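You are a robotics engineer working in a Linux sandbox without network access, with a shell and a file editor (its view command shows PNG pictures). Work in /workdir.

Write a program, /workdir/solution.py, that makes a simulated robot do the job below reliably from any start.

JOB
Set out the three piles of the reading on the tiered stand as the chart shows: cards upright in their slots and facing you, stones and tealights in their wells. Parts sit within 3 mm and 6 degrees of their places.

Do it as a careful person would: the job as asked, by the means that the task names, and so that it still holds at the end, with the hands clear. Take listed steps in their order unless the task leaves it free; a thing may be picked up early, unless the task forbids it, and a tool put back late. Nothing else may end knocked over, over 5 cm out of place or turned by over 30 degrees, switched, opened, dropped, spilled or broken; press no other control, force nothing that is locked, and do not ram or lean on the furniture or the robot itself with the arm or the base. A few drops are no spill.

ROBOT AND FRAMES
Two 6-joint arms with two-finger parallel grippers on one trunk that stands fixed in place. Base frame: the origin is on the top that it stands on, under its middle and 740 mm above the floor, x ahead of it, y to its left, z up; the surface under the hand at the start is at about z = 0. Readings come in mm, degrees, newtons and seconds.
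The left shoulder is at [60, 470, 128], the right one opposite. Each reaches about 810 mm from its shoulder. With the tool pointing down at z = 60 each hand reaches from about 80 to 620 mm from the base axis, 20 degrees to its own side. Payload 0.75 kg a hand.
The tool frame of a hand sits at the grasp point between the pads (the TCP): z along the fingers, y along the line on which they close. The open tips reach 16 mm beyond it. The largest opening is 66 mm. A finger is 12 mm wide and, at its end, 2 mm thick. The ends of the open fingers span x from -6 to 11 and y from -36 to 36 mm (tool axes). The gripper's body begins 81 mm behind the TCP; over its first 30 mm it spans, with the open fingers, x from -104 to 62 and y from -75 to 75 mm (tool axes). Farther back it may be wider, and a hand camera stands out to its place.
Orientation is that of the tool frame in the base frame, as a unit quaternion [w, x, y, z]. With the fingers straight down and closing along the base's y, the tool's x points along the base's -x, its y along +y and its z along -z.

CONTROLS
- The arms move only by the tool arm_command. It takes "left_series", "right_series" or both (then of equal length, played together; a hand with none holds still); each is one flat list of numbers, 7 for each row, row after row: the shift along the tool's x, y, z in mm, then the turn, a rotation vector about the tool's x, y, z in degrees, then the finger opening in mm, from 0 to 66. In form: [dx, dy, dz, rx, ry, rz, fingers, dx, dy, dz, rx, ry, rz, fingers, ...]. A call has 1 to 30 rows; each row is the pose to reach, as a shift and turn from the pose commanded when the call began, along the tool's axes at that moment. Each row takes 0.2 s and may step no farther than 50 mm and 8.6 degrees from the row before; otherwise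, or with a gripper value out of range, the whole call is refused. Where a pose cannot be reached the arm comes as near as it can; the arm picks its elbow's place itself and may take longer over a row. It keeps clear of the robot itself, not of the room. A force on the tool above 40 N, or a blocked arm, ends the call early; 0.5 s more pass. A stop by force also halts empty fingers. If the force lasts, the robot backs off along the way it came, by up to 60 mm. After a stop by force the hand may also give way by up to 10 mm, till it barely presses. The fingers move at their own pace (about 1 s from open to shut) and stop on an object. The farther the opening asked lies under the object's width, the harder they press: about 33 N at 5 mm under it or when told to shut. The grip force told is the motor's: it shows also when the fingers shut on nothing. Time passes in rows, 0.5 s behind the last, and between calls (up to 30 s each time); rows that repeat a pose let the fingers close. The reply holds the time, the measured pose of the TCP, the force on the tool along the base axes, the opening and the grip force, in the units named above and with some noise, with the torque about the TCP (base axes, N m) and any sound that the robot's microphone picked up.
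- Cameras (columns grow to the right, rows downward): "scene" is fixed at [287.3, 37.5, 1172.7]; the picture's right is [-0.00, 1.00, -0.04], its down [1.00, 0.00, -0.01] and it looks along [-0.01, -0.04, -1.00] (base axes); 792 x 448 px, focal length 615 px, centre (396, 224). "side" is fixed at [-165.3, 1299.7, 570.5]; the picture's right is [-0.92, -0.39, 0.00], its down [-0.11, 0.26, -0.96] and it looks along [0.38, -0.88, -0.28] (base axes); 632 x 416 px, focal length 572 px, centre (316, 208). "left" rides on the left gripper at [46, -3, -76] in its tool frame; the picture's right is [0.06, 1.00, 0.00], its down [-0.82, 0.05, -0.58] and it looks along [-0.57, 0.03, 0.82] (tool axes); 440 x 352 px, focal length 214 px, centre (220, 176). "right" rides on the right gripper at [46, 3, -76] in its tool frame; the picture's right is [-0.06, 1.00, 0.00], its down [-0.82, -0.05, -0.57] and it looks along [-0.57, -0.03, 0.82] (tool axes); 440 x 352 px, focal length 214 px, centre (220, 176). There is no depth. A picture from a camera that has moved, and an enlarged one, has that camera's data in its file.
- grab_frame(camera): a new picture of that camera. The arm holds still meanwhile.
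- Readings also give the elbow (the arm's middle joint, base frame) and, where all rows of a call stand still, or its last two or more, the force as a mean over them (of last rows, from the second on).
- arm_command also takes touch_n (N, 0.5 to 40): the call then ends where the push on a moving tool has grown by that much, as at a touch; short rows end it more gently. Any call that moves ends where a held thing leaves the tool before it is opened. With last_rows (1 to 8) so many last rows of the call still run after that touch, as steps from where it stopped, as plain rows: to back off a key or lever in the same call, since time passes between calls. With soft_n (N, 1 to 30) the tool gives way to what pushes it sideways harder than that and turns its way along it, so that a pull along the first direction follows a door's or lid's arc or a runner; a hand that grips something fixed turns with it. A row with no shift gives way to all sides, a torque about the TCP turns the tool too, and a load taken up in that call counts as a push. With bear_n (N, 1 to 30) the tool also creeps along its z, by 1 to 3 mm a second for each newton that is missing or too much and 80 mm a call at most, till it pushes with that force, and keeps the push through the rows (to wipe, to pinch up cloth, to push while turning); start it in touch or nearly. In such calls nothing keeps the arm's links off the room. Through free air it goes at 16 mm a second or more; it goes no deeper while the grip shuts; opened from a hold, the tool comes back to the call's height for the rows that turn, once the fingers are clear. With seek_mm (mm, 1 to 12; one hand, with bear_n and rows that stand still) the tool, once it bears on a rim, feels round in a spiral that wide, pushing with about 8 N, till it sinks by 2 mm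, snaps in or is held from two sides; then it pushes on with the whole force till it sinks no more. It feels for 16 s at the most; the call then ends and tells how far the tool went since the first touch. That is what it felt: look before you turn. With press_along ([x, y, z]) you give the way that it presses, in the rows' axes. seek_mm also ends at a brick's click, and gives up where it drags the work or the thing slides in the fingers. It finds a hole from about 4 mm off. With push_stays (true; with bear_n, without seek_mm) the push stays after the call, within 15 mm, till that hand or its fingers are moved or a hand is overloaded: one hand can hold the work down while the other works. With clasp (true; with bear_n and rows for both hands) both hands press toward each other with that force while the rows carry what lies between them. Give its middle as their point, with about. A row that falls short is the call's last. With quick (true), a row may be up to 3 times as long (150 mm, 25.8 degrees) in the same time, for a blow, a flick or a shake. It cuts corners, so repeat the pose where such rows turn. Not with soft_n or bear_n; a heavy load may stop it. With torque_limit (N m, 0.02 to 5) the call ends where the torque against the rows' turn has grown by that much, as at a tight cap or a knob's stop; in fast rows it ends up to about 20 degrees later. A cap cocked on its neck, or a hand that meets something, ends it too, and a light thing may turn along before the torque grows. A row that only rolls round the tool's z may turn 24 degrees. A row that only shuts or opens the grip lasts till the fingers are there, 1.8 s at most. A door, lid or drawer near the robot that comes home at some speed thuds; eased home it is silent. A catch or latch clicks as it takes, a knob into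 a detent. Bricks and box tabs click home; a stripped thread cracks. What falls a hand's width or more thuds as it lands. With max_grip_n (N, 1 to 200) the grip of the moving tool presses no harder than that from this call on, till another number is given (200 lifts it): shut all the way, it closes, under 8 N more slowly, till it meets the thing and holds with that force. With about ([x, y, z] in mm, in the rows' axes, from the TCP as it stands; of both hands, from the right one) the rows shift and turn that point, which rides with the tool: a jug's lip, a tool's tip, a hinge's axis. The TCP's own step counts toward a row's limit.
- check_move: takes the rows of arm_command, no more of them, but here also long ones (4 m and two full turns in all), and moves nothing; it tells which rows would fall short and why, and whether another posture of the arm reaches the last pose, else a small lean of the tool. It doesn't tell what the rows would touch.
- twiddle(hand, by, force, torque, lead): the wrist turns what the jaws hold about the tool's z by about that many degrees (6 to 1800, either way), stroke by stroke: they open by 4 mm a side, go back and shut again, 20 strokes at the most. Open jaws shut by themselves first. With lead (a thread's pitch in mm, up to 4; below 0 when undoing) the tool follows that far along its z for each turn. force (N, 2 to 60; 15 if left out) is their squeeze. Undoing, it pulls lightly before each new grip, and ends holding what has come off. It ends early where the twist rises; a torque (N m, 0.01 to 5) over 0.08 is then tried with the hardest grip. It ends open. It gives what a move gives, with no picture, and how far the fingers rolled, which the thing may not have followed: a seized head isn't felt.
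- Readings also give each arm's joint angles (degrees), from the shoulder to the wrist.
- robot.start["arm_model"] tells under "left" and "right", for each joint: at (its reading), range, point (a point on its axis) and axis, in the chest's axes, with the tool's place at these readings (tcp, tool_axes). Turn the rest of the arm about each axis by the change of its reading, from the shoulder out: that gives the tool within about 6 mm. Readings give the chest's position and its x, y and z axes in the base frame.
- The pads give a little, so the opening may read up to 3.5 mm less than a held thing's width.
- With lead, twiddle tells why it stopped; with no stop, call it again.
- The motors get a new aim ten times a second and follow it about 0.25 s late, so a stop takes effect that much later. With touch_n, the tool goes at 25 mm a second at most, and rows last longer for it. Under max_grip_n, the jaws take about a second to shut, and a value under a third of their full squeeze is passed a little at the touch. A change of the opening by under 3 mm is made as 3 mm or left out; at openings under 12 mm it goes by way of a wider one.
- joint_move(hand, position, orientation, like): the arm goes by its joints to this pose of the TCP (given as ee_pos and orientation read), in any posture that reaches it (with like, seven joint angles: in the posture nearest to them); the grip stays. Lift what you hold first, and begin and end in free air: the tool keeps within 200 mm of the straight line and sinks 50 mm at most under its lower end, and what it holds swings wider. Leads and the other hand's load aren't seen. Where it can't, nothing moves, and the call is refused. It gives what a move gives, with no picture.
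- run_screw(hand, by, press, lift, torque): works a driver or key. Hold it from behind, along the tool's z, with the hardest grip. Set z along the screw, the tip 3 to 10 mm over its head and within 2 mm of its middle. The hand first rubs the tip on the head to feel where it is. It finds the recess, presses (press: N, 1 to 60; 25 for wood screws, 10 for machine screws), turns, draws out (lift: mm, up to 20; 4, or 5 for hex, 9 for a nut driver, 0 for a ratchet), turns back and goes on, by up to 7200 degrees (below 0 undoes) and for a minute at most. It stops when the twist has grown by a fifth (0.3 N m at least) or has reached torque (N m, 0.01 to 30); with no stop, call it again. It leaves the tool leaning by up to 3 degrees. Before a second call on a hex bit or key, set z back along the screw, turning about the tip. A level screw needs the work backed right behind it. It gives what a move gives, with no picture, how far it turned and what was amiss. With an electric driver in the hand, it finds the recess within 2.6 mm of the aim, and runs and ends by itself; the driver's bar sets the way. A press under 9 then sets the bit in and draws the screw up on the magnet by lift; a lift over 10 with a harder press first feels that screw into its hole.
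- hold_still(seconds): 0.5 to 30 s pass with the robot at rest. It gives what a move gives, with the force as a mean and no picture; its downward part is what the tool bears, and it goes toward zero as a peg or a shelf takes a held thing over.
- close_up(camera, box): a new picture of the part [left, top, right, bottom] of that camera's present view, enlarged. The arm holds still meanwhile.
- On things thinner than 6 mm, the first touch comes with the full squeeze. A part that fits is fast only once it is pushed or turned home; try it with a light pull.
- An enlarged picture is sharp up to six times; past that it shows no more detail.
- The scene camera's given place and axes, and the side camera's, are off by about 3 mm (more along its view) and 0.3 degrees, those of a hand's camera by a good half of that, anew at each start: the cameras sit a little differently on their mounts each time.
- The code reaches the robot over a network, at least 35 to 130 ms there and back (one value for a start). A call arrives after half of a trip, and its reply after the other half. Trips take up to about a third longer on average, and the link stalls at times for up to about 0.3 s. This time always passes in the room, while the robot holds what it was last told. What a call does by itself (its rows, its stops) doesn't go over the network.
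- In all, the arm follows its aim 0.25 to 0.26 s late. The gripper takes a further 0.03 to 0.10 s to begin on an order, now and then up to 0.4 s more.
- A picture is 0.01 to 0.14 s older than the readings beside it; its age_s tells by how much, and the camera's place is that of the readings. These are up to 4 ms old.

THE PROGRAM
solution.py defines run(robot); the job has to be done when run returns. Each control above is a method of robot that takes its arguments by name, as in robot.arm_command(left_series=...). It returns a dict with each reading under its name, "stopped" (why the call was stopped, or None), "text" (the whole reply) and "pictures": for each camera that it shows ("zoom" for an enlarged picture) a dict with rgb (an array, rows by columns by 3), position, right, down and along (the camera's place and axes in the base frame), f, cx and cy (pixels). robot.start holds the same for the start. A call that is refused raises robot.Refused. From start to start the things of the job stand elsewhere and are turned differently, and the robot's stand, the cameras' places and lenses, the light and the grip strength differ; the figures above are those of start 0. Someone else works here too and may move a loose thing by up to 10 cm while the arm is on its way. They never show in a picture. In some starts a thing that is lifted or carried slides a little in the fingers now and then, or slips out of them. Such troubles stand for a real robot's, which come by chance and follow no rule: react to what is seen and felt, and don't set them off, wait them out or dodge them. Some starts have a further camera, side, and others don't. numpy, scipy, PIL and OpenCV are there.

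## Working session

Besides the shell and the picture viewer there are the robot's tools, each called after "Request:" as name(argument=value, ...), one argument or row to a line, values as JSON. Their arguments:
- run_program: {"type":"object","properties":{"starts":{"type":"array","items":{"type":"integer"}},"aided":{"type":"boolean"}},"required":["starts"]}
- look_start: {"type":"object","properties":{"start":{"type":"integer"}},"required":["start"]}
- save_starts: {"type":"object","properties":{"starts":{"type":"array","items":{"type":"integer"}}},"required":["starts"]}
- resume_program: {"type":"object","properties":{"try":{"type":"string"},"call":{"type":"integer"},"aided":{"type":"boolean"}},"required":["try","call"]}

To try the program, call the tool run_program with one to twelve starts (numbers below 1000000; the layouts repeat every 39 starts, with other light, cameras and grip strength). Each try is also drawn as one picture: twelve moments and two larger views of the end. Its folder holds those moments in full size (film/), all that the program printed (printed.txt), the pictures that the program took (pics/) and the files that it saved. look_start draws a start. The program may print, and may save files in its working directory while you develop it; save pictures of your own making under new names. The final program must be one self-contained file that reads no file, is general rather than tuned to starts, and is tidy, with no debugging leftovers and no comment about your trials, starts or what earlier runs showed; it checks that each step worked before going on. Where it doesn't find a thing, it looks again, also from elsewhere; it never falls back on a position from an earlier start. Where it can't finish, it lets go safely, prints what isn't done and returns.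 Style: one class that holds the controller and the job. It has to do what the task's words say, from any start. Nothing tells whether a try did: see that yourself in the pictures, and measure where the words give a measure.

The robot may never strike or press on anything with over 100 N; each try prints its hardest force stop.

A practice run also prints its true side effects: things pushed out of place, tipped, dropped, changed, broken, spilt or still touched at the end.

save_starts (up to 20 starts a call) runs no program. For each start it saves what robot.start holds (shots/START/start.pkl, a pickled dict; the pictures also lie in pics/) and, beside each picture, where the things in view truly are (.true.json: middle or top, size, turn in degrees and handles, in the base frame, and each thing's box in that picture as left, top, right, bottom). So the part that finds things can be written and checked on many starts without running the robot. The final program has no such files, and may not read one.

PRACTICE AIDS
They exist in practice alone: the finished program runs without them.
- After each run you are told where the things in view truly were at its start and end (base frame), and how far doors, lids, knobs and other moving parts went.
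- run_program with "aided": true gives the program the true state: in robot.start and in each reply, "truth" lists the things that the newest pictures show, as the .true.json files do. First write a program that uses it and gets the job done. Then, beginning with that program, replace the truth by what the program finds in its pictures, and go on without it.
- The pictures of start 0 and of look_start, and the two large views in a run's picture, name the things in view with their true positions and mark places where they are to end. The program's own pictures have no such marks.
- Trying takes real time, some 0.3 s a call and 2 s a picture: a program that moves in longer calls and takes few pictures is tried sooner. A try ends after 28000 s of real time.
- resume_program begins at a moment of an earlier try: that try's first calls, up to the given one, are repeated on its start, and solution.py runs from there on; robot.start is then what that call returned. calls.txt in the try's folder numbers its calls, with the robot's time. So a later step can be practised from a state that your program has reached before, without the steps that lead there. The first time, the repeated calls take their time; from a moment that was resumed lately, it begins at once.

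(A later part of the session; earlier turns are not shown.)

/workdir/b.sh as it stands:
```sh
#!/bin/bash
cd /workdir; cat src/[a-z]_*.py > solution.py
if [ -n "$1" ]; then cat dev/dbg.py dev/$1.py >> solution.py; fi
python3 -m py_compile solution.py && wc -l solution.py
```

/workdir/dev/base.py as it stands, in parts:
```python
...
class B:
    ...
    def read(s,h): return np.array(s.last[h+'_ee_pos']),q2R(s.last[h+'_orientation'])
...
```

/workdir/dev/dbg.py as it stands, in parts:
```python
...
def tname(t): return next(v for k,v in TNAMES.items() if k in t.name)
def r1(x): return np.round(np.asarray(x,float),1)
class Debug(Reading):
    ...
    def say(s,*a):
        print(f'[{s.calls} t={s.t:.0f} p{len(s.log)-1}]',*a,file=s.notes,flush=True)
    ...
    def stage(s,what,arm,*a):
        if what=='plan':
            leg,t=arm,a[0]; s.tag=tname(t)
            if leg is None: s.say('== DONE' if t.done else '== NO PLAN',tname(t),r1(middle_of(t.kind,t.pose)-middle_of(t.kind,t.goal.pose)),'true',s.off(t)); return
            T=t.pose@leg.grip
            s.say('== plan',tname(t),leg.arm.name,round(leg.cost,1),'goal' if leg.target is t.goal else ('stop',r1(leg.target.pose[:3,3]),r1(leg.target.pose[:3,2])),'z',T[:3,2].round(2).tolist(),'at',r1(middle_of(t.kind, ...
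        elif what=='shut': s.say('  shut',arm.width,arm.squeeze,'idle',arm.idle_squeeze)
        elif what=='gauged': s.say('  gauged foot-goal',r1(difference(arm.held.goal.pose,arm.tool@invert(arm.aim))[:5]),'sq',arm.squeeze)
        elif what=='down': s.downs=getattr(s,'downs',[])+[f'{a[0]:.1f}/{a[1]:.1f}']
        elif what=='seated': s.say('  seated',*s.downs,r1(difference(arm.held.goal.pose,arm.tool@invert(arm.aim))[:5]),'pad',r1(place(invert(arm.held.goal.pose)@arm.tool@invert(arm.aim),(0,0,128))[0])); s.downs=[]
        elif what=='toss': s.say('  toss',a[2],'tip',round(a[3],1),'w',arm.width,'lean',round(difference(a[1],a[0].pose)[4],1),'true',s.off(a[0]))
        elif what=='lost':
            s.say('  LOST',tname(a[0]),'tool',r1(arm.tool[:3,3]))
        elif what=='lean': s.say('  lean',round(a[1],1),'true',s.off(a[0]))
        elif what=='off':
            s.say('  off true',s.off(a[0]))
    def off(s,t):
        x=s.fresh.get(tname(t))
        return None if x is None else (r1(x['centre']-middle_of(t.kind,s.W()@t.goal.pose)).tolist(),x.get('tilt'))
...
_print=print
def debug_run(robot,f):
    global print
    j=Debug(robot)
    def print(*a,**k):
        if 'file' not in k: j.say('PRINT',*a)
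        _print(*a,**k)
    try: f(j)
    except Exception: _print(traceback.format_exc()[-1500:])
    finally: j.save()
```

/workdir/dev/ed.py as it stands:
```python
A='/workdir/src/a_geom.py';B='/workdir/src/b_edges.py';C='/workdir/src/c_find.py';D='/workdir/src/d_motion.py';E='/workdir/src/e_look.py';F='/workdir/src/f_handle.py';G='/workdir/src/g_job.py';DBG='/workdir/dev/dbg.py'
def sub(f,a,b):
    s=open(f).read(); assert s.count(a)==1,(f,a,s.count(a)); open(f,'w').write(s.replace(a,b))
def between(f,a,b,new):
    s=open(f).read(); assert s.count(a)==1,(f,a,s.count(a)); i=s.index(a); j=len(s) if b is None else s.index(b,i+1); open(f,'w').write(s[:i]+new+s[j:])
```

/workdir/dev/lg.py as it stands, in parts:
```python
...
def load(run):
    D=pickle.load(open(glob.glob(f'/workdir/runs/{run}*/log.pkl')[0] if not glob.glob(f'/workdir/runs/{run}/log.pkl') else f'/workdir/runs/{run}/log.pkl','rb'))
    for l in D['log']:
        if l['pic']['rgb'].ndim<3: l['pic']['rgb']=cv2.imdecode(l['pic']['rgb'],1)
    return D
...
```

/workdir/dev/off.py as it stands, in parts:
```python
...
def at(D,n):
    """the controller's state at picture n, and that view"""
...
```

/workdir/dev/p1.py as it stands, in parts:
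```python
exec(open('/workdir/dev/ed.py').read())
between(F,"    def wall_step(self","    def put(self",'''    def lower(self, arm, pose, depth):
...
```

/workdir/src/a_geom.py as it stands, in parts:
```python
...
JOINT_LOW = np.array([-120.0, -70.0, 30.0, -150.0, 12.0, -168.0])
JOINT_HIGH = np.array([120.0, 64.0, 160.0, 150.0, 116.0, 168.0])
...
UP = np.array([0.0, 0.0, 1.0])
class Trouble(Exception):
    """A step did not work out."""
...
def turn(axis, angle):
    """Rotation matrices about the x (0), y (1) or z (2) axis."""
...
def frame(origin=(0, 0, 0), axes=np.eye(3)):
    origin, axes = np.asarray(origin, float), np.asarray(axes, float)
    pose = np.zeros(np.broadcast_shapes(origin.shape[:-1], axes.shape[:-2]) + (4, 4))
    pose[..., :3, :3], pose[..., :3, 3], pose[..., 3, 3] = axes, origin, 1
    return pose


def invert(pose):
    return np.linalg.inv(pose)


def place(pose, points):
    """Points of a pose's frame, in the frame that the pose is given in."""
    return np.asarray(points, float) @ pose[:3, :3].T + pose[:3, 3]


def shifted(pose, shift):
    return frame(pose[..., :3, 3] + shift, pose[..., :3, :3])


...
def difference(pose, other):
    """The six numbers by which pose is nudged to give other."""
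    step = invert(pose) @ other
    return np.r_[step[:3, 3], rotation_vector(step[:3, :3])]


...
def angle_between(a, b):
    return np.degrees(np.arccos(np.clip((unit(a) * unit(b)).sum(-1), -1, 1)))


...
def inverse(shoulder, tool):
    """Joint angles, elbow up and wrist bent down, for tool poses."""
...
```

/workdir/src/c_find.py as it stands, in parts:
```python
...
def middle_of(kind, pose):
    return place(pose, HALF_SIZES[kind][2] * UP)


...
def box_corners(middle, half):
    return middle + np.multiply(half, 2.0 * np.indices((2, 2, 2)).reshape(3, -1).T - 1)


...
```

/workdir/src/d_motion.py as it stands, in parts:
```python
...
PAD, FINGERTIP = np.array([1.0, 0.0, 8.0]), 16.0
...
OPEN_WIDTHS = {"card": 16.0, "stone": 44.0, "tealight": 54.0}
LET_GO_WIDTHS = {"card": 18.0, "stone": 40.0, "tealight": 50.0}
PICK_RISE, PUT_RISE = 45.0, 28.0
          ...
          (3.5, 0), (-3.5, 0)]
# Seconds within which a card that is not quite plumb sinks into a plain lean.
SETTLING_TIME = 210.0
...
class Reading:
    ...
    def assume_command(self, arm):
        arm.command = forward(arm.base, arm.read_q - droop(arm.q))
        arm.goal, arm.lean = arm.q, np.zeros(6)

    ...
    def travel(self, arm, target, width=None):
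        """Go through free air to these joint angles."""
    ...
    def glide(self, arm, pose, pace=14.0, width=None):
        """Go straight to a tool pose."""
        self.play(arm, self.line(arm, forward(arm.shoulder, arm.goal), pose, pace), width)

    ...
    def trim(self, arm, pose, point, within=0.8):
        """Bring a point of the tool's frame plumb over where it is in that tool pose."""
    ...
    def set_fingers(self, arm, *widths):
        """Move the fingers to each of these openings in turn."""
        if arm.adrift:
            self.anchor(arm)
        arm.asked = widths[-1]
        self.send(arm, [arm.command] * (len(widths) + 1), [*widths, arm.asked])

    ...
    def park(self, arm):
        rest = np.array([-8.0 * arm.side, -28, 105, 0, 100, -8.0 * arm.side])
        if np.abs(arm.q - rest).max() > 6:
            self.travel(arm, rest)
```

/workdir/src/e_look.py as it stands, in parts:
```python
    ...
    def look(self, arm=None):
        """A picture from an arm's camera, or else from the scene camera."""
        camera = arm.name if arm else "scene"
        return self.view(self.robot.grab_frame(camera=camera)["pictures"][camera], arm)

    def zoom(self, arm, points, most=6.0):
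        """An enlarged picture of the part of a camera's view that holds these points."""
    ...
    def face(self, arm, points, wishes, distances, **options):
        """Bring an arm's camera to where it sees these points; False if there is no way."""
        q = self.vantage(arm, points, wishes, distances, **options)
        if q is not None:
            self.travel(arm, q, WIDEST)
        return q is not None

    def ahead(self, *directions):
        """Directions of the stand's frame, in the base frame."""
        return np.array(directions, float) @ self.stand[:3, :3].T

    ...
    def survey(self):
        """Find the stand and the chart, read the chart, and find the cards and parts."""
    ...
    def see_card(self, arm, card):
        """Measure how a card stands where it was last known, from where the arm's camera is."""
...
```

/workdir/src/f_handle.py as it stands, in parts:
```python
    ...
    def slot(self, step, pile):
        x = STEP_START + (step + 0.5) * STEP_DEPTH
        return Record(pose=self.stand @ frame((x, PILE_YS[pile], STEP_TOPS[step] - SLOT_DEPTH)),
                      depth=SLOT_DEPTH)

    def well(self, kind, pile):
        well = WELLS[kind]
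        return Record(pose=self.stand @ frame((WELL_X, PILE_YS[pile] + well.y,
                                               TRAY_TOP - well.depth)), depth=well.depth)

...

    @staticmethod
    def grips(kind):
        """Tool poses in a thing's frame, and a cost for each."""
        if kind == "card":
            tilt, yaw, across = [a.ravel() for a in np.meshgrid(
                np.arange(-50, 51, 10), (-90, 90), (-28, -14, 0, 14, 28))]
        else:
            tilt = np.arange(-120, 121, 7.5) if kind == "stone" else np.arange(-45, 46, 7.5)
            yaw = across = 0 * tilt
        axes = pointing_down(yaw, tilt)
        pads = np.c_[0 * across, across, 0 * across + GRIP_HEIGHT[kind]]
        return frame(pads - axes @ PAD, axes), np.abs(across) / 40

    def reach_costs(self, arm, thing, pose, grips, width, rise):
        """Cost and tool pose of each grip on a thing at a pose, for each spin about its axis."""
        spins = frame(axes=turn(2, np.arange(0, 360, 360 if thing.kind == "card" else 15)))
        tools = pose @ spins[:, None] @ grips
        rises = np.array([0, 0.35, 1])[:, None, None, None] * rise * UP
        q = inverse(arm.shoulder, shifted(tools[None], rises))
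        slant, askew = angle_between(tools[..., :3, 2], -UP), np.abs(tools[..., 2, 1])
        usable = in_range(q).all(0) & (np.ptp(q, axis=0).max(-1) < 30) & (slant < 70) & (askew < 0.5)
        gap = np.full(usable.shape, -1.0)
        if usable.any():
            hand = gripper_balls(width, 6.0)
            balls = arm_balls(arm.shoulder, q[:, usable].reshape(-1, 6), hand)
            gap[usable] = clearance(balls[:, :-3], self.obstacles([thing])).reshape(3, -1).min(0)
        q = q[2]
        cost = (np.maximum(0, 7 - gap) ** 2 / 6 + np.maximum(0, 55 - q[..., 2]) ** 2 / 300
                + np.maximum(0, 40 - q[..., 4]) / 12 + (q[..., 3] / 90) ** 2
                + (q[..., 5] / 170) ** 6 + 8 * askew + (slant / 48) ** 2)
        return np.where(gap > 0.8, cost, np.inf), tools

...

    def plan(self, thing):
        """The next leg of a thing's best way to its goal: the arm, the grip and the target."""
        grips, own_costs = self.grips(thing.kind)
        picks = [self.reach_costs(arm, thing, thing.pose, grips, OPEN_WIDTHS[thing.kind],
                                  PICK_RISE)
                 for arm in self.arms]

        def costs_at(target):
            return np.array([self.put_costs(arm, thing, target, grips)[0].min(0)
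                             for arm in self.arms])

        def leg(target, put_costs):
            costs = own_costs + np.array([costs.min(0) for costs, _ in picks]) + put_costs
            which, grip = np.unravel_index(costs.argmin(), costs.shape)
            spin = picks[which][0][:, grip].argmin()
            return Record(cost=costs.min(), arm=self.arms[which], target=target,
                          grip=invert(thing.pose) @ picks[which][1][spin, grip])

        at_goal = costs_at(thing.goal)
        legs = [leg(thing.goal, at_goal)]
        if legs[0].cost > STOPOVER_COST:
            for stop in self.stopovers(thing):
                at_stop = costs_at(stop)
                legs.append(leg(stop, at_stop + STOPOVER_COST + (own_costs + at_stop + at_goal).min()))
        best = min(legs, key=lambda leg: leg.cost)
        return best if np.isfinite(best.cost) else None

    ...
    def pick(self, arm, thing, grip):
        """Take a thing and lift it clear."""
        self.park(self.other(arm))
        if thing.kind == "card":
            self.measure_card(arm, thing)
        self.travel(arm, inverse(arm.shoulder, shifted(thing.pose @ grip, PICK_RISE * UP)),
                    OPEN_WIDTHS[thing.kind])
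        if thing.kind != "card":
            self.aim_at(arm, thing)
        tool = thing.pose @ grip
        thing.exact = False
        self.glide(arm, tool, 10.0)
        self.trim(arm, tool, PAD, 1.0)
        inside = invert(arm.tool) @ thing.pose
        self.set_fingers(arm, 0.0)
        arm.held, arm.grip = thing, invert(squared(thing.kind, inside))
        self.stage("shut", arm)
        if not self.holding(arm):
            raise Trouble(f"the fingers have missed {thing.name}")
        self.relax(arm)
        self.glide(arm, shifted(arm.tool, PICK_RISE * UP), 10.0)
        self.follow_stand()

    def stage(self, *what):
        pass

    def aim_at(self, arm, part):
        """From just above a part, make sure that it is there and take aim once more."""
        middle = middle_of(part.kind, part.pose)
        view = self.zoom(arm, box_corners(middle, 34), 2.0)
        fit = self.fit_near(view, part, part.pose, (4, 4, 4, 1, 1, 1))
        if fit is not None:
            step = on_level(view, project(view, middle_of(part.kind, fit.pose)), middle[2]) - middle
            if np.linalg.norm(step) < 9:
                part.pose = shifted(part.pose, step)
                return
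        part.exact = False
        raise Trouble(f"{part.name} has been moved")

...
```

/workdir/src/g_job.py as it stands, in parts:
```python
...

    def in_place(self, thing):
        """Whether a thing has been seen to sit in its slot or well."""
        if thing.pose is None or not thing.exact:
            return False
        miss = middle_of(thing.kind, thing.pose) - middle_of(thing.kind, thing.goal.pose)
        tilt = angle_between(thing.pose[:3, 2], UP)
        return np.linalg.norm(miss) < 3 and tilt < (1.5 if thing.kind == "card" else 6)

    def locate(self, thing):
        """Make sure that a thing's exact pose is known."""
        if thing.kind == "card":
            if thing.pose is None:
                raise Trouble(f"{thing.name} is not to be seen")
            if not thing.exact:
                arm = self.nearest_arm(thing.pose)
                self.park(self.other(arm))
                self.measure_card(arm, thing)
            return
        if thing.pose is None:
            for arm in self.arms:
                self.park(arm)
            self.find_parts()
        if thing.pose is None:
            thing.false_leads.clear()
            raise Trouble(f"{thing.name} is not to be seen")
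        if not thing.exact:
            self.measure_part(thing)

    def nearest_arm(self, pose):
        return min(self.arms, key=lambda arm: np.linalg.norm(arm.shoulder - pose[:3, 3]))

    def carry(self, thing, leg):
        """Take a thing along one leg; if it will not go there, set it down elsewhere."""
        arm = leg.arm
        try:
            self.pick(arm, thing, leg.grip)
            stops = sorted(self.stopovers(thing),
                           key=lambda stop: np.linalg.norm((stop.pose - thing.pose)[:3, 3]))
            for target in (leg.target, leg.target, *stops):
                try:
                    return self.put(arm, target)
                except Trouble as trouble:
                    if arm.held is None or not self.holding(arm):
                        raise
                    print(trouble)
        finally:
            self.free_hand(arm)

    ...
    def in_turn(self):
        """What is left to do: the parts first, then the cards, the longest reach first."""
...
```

```bash
cd /workdir && cat dev/exp4.py dev/full.py && python3 - <<'E'
exec(open('dev/ed.py').read())
sub(F,'''        q = q[2]
        cost = (np.maximum(0, 7 - gap) ** 2 / 6 + np.maximum(0, 55 - q[..., 2]) ** 2 / 300
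''','''        slack, q = np.minimum(q - JOINT_LOW, JOINT_HIGH - q).min((0, -1)), q[2]
        cost = (np.maximum(0, 7 - gap) ** 2 / 6 + 4 * np.maximum(0, 4 - slack)
                + np.maximum(0, 55 - q[..., 2]) ** 2 / 300
''')
sub(F,'''    def plan(self, thing):
        """The next leg of a thing's best way to its goal: the arm, the grip and the target."""
        grips, own_costs = self.grips(thing.kind)
        picks = [self.reach_costs(arm, thing, thing.pose, grips, OPEN_WIDTHS[thing.kind],
                                  PICK_RISE)
                 for arm in self.arms]
''','''    @staticmethod
    def as_taken(thing):
        """The pose in which the fingers will hold a thing, and how wide they open for it.
        A card that leans back is partly righted, to keep the hand off the one behind."""
        excess = 0.0
        if thing.kind == "card":
            excess = np.clip(angle_between(thing.pose[:3, 0], UP) - 91.5, 0, 4)
        return (thing.pose @ frame(axes=turn(1, -excess)),
                OPEN_WIDTHS[thing.kind] + 2.2 * excess)

    def plan(self, thing):
        """The next leg of a thing's best way to its goal: the arm, the grip and the target."""
        grips, own_costs = self.grips(thing.kind)
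        pose, width = self.as_taken(thing)
        picks = [self.reach_costs(arm, thing, pose, grips, width, PICK_RISE) for arm in self.arms]
''')
sub(F,"grip=invert(thing.pose) @ picks[which][1][spin, grip])","grip=invert(pose) @ picks[which][1][spin, grip])")
sub(F,'''        self.travel(arm, inverse(arm.shoulder, shifted(thing.pose @ grip, PICK_RISE * UP)),
                    OPEN_WIDTHS[thing.kind])
        if thing.kind != "card":
            self.aim_at(arm, thing)
        tool = thing.pose @ grip
        thing.exact = False
        self.glide(arm, tool, 10.0)
        self.trim(arm, tool, PAD, 1.0)
        inside = invert(arm.tool) @ thing.pose
''','''        pose, width = self.as_taken(thing)
        self.travel(arm, inverse(arm.shoulder, shifted(pose @ grip, PICK_RISE * UP)), width)
        if thing.kind != "card":
            pose = self.aim_at(arm, thing)
        thing.exact = False
        self.glide(arm, pose @ grip, 10.0)
        self.trim(arm, pose @ grip, PAD, 1.0)
        inside = invert(arm.tool) @ pose
''')
sub(F,'''                part.pose = shifted(part.pose, step)
                return
''','''                part.pose = shifted(part.pose, step)
                return part.pose
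''')
sub(F,'''"""From just above a part, make sure that it is there and take aim once more."""''','''"""A part's pose as seen from just above it, to make sure that it is there."""''')
between(G,'''    def in_place(self, thing):''','''    def locate(''','''    def in_place(self, thing):
        """Whether a thing has been seen to sit in its slot or well.  These centre what is
        down in them, and what rests on their rims is higher or tilted."""
        if thing.pose is None or not thing.exact:
            return False
        miss = difference(thing.goal.pose, thing.pose)
        return (np.linalg.norm(miss[:2]) < 6.5 and abs(miss[2]) < 5
                and angle_between(thing.pose[:3, 2], UP) < SEATED_TILTS[thing.kind])

''')
sub(D,'''# Seconds within which''','''# The most tilt that a thing shows when it sits in its place.
SEATED_TILTS = {"card": 1.3, "stone": 9.0, "tealight": 4.5}
# Seconds within which''')
sub(G,"key=lambda stop: np.linalg.norm((stop.pose - thing.pose)[:3, 3]))","key=lambda stop: np.linalg.norm((stop.pose - leg.target.pose)[:3, 3]))")
sub(DBG,"tname(t),r1(middle_of(t.kind,t.pose)-middle_of(t.kind,t.goal.pose)),'true',s.off(t)); return","tname(t),None if t.pose is None else r1(middle_of(t.kind,t.pose)-middle_of(t.kind,t.goal.pose)),None if t.pose is None else r1(angle_between(t.pose[:3,2],UP)),'true',s.off(t)); return")
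sub(DBG,"    except Exception: _print(traceback.format_exc()[-1500:])","    except Exception as e: _print('BUDGET' if e.args==('budget',) else traceback.format_exc()[-1200:])")
E
python3 - <<'E'
exec(open('/workdir/dev/off.py').read())
D=load('022_start11'); j,v=at(D,161)
t=next(t for t in j.things if 'middle card of pile 2' in t.name)
print(difference(t.goal.pose,t.pose), j.as_taken(t)[1], difference(t.goal.pose,j.as_taken(t)[0])); leg=j.plan(t); print(leg and (leg.cost,leg.arm.name,leg.target is t.goal))
D=load('022_start25'); j,v=at(D,89)
t=next(t for t in j.things if 'top card of pile 3' in t.name); t.goal=j.slot(2,2)
leg=j.plan(t); print(leg and (leg.cost,leg.arm.name,leg.target.pose[:3,3]))
# tilt statistics of seated parts
import re
for kind in ('marker','tealight'):
    T=[]
    for f in glob.glob('/workdir/runs/022*/notes.txt'):
        prev=None
        for l in open(f):
            m=re.search(r'fit part .*?'+kind+r' .* err \[(.*)\] tilt (\S+)/0$',l.strip())
            if m: T.append([*map(float,m.group(1).split()),float(m.group(2))])
    T=np.array(T); print(kind,len(T),np.percentile(T[:,3],[50,90,97,99,100]),np.percentile(np.abs(T[:,:3]),[90,99,100],axis=0))
E
```

```text
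def cards_only(j):
    j.limit=1300
    rng=np.random.default_rng(int(abs(j.robot.start['left_ee_pos'][0])*10))
    j.survey()
    def top():
        for a in j.arms: j.park(a)
        j.tag='top'; j.look(); j.zoom(None,place(j.stand,box_corners((0,0,60),(105,185,0))))
    cards=[t for t in j.in_turn() if t.kind=='card']
    for rnd in range(2):
        for c in cards:
            if c.pose is None: continue
            try:
                j.locate(c); leg=j.plan(c); j.stage('plan',leg,c)
                if leg: j.carry(c,leg)
            except Trouble as t:
                print(tname(c),t)
                if 'left the tool' in str(t) or 'slipped' in str(t) or 'not where' in str(t):
                    top(); print('   lies',j.fresh.get(tname(c))and{k:j.fresh[tname(c)].get(k) for k in('centre','yaw','tilt')},'call',j.calls); c.pose=None
        top()
        if j.t>720: break
def run(robot): debug_run(robot,cards_only)
def run(robot): debug_run(robot,lambda j:j.lay_out())
[ 0.11 -1.56 -0.03  0.06  4.97 -0.15] 23.58552591221341 [ 0.11 -1.56 -0.03  0.06  1.52 -0.16]
(np.float64(0.5923786844446592), 'right', True)
(np.float64(7.429926034582885), 'left', array([286.21, -45.33,  16.99]))
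marker 143 [  0.8    3.6   54.65  99.05 100.3 ] [[2.3  1.76 1.78]
 [5.55 4.45 5.37]
 [9.4  8.3  6.7 ]]
tealight 150 [0.5 1.4 1.9 2.2 2.5] [[1.8  1.71 2.42]
 [2.45 3.41 3.95]
 [4.1  4.   6.2 ]]
```

```bash
cd /workdir && cat > dev/exp5.py <<'E'
class Drop(Exception): pass
def install_drops(j,rng):
    """j.drop=True makes the next carry lose its load somewhere on the way"""
    send=j.send; j.drop=False
    def send2(arm,poses,widths=None):
        if j.drop and arm.held is not None and widths is None and len(poses)>9 and j.lifted:
            k=int(rng.integers(1,len(poses))); j.drop=False
            poses=poses[:k+2]; w=[0.0]*(k-1)+[14.0]*3
            try: send(arm,poses,w[:len(poses)])
            except Trouble: pass
            j.set_fingers(arm,0.0) if not arm.adrift else None
            for e in j.arms: j.assume_command(e); e.adrift=True
            j.say('DROPPED at',r1(arm.tool[:3,3]))
            raise Trouble(f"the {arm.name} arm was stopped: the held thing left the tool")
        return send(arm,poses,widths)
    j.send=send2
    fs=j.follow_stand; pk=j.pick
    def pick(*a):
        j.lifted=False; pk(*a); j.lifted=True
    j.pick=pick
def exp(j):
    j.limit=1300
    rng=np.random.default_rng(int(abs(j.robot.start['left_ee_pos'][0])*10))
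    j.survey(); install_drops(j,rng)
    def stand_up(arm, watcher, card, seat):
        self=j; tip = np.array([1.0, 0.0, FINGERTIP]); wide,centre,widths=j.variant
        off = place(invert(seat) @ arm.tool, tip)[0]
        self.trim(arm, shifted(arm.tool, (centre - off) * seat[:3, 0]), tip, 0.6)
        for width in widths:
            self.set_fingers(arm, width, wide)
            if watcher is not None: self.see_card(watcher, card)
            self.stage("toss", arm, card, seat, width, place(invert(seat) @ arm.tool, tip)[0])
            if not card.exact or difference(seat, card.pose)[4] < 0.9: break
        return not card.exact or -0.35 < difference(seat, card.pose)[4] < 0.9
    j.stand_up=stand_up
    cards=[t for t in j.in_turn() if t.kind=='card']
    drops=set(rng.choice(9,3,replace=False))
    for n,c in enumerate(cards):
        if c.pose is None: continue
        j.variant=[(16.0,-3.3,(12.9,9.9,7.0,4.5)),(18.0,-4.3,(14.9,12.0,9.5,7.0))][int(rng.integers(2))]; LET_GO_WIDTHS['card']=j.variant[0]
        try:
            j.locate(c); leg=j.plan(c); j.stage('plan',leg,c); j.drop=n in drops
            if leg: j.carry(c,leg)
        except Trouble as t:
            j.say(tname(c),t)
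            if 'left the tool' in str(t) or 'slipped' in str(t) or 'not where' in str(t):
                for a in j.arms: j.park(a)
                j.tag='fallen '+tname(c); j.look(); x=j.fresh.get(tname(c)); c.pose=None
                print(tname(c),'lies',x and (x['centre'],x['yaw'],x['tilt']),'p',len(j.log)-1)
                if x:
                    m=np.array(x['centre'],float); j.zoom(None,box_corners(m,(130,130,0)))
                    a=j.nearest_arm(frame(m))
                    for w in (((1,0,-1.3),(1,0.5,-1.3),(1,-.5,-1.3),(0,0,-1)),((0,-a.side,-1.2),(0,-a.side,-2),(-.3,0,-1))):
                        if j.face(a,box_corners(m+30*UP,20),j.ahead(*w),(300,340,380)): j.zoom(a,box_corners(m,(80,80,40)),1.6)
                    j.park(a)
    j.look()
def run(robot): debug_run(robot,exp)
E
./b.sh exp5
```

```text
2183 solution.py
```

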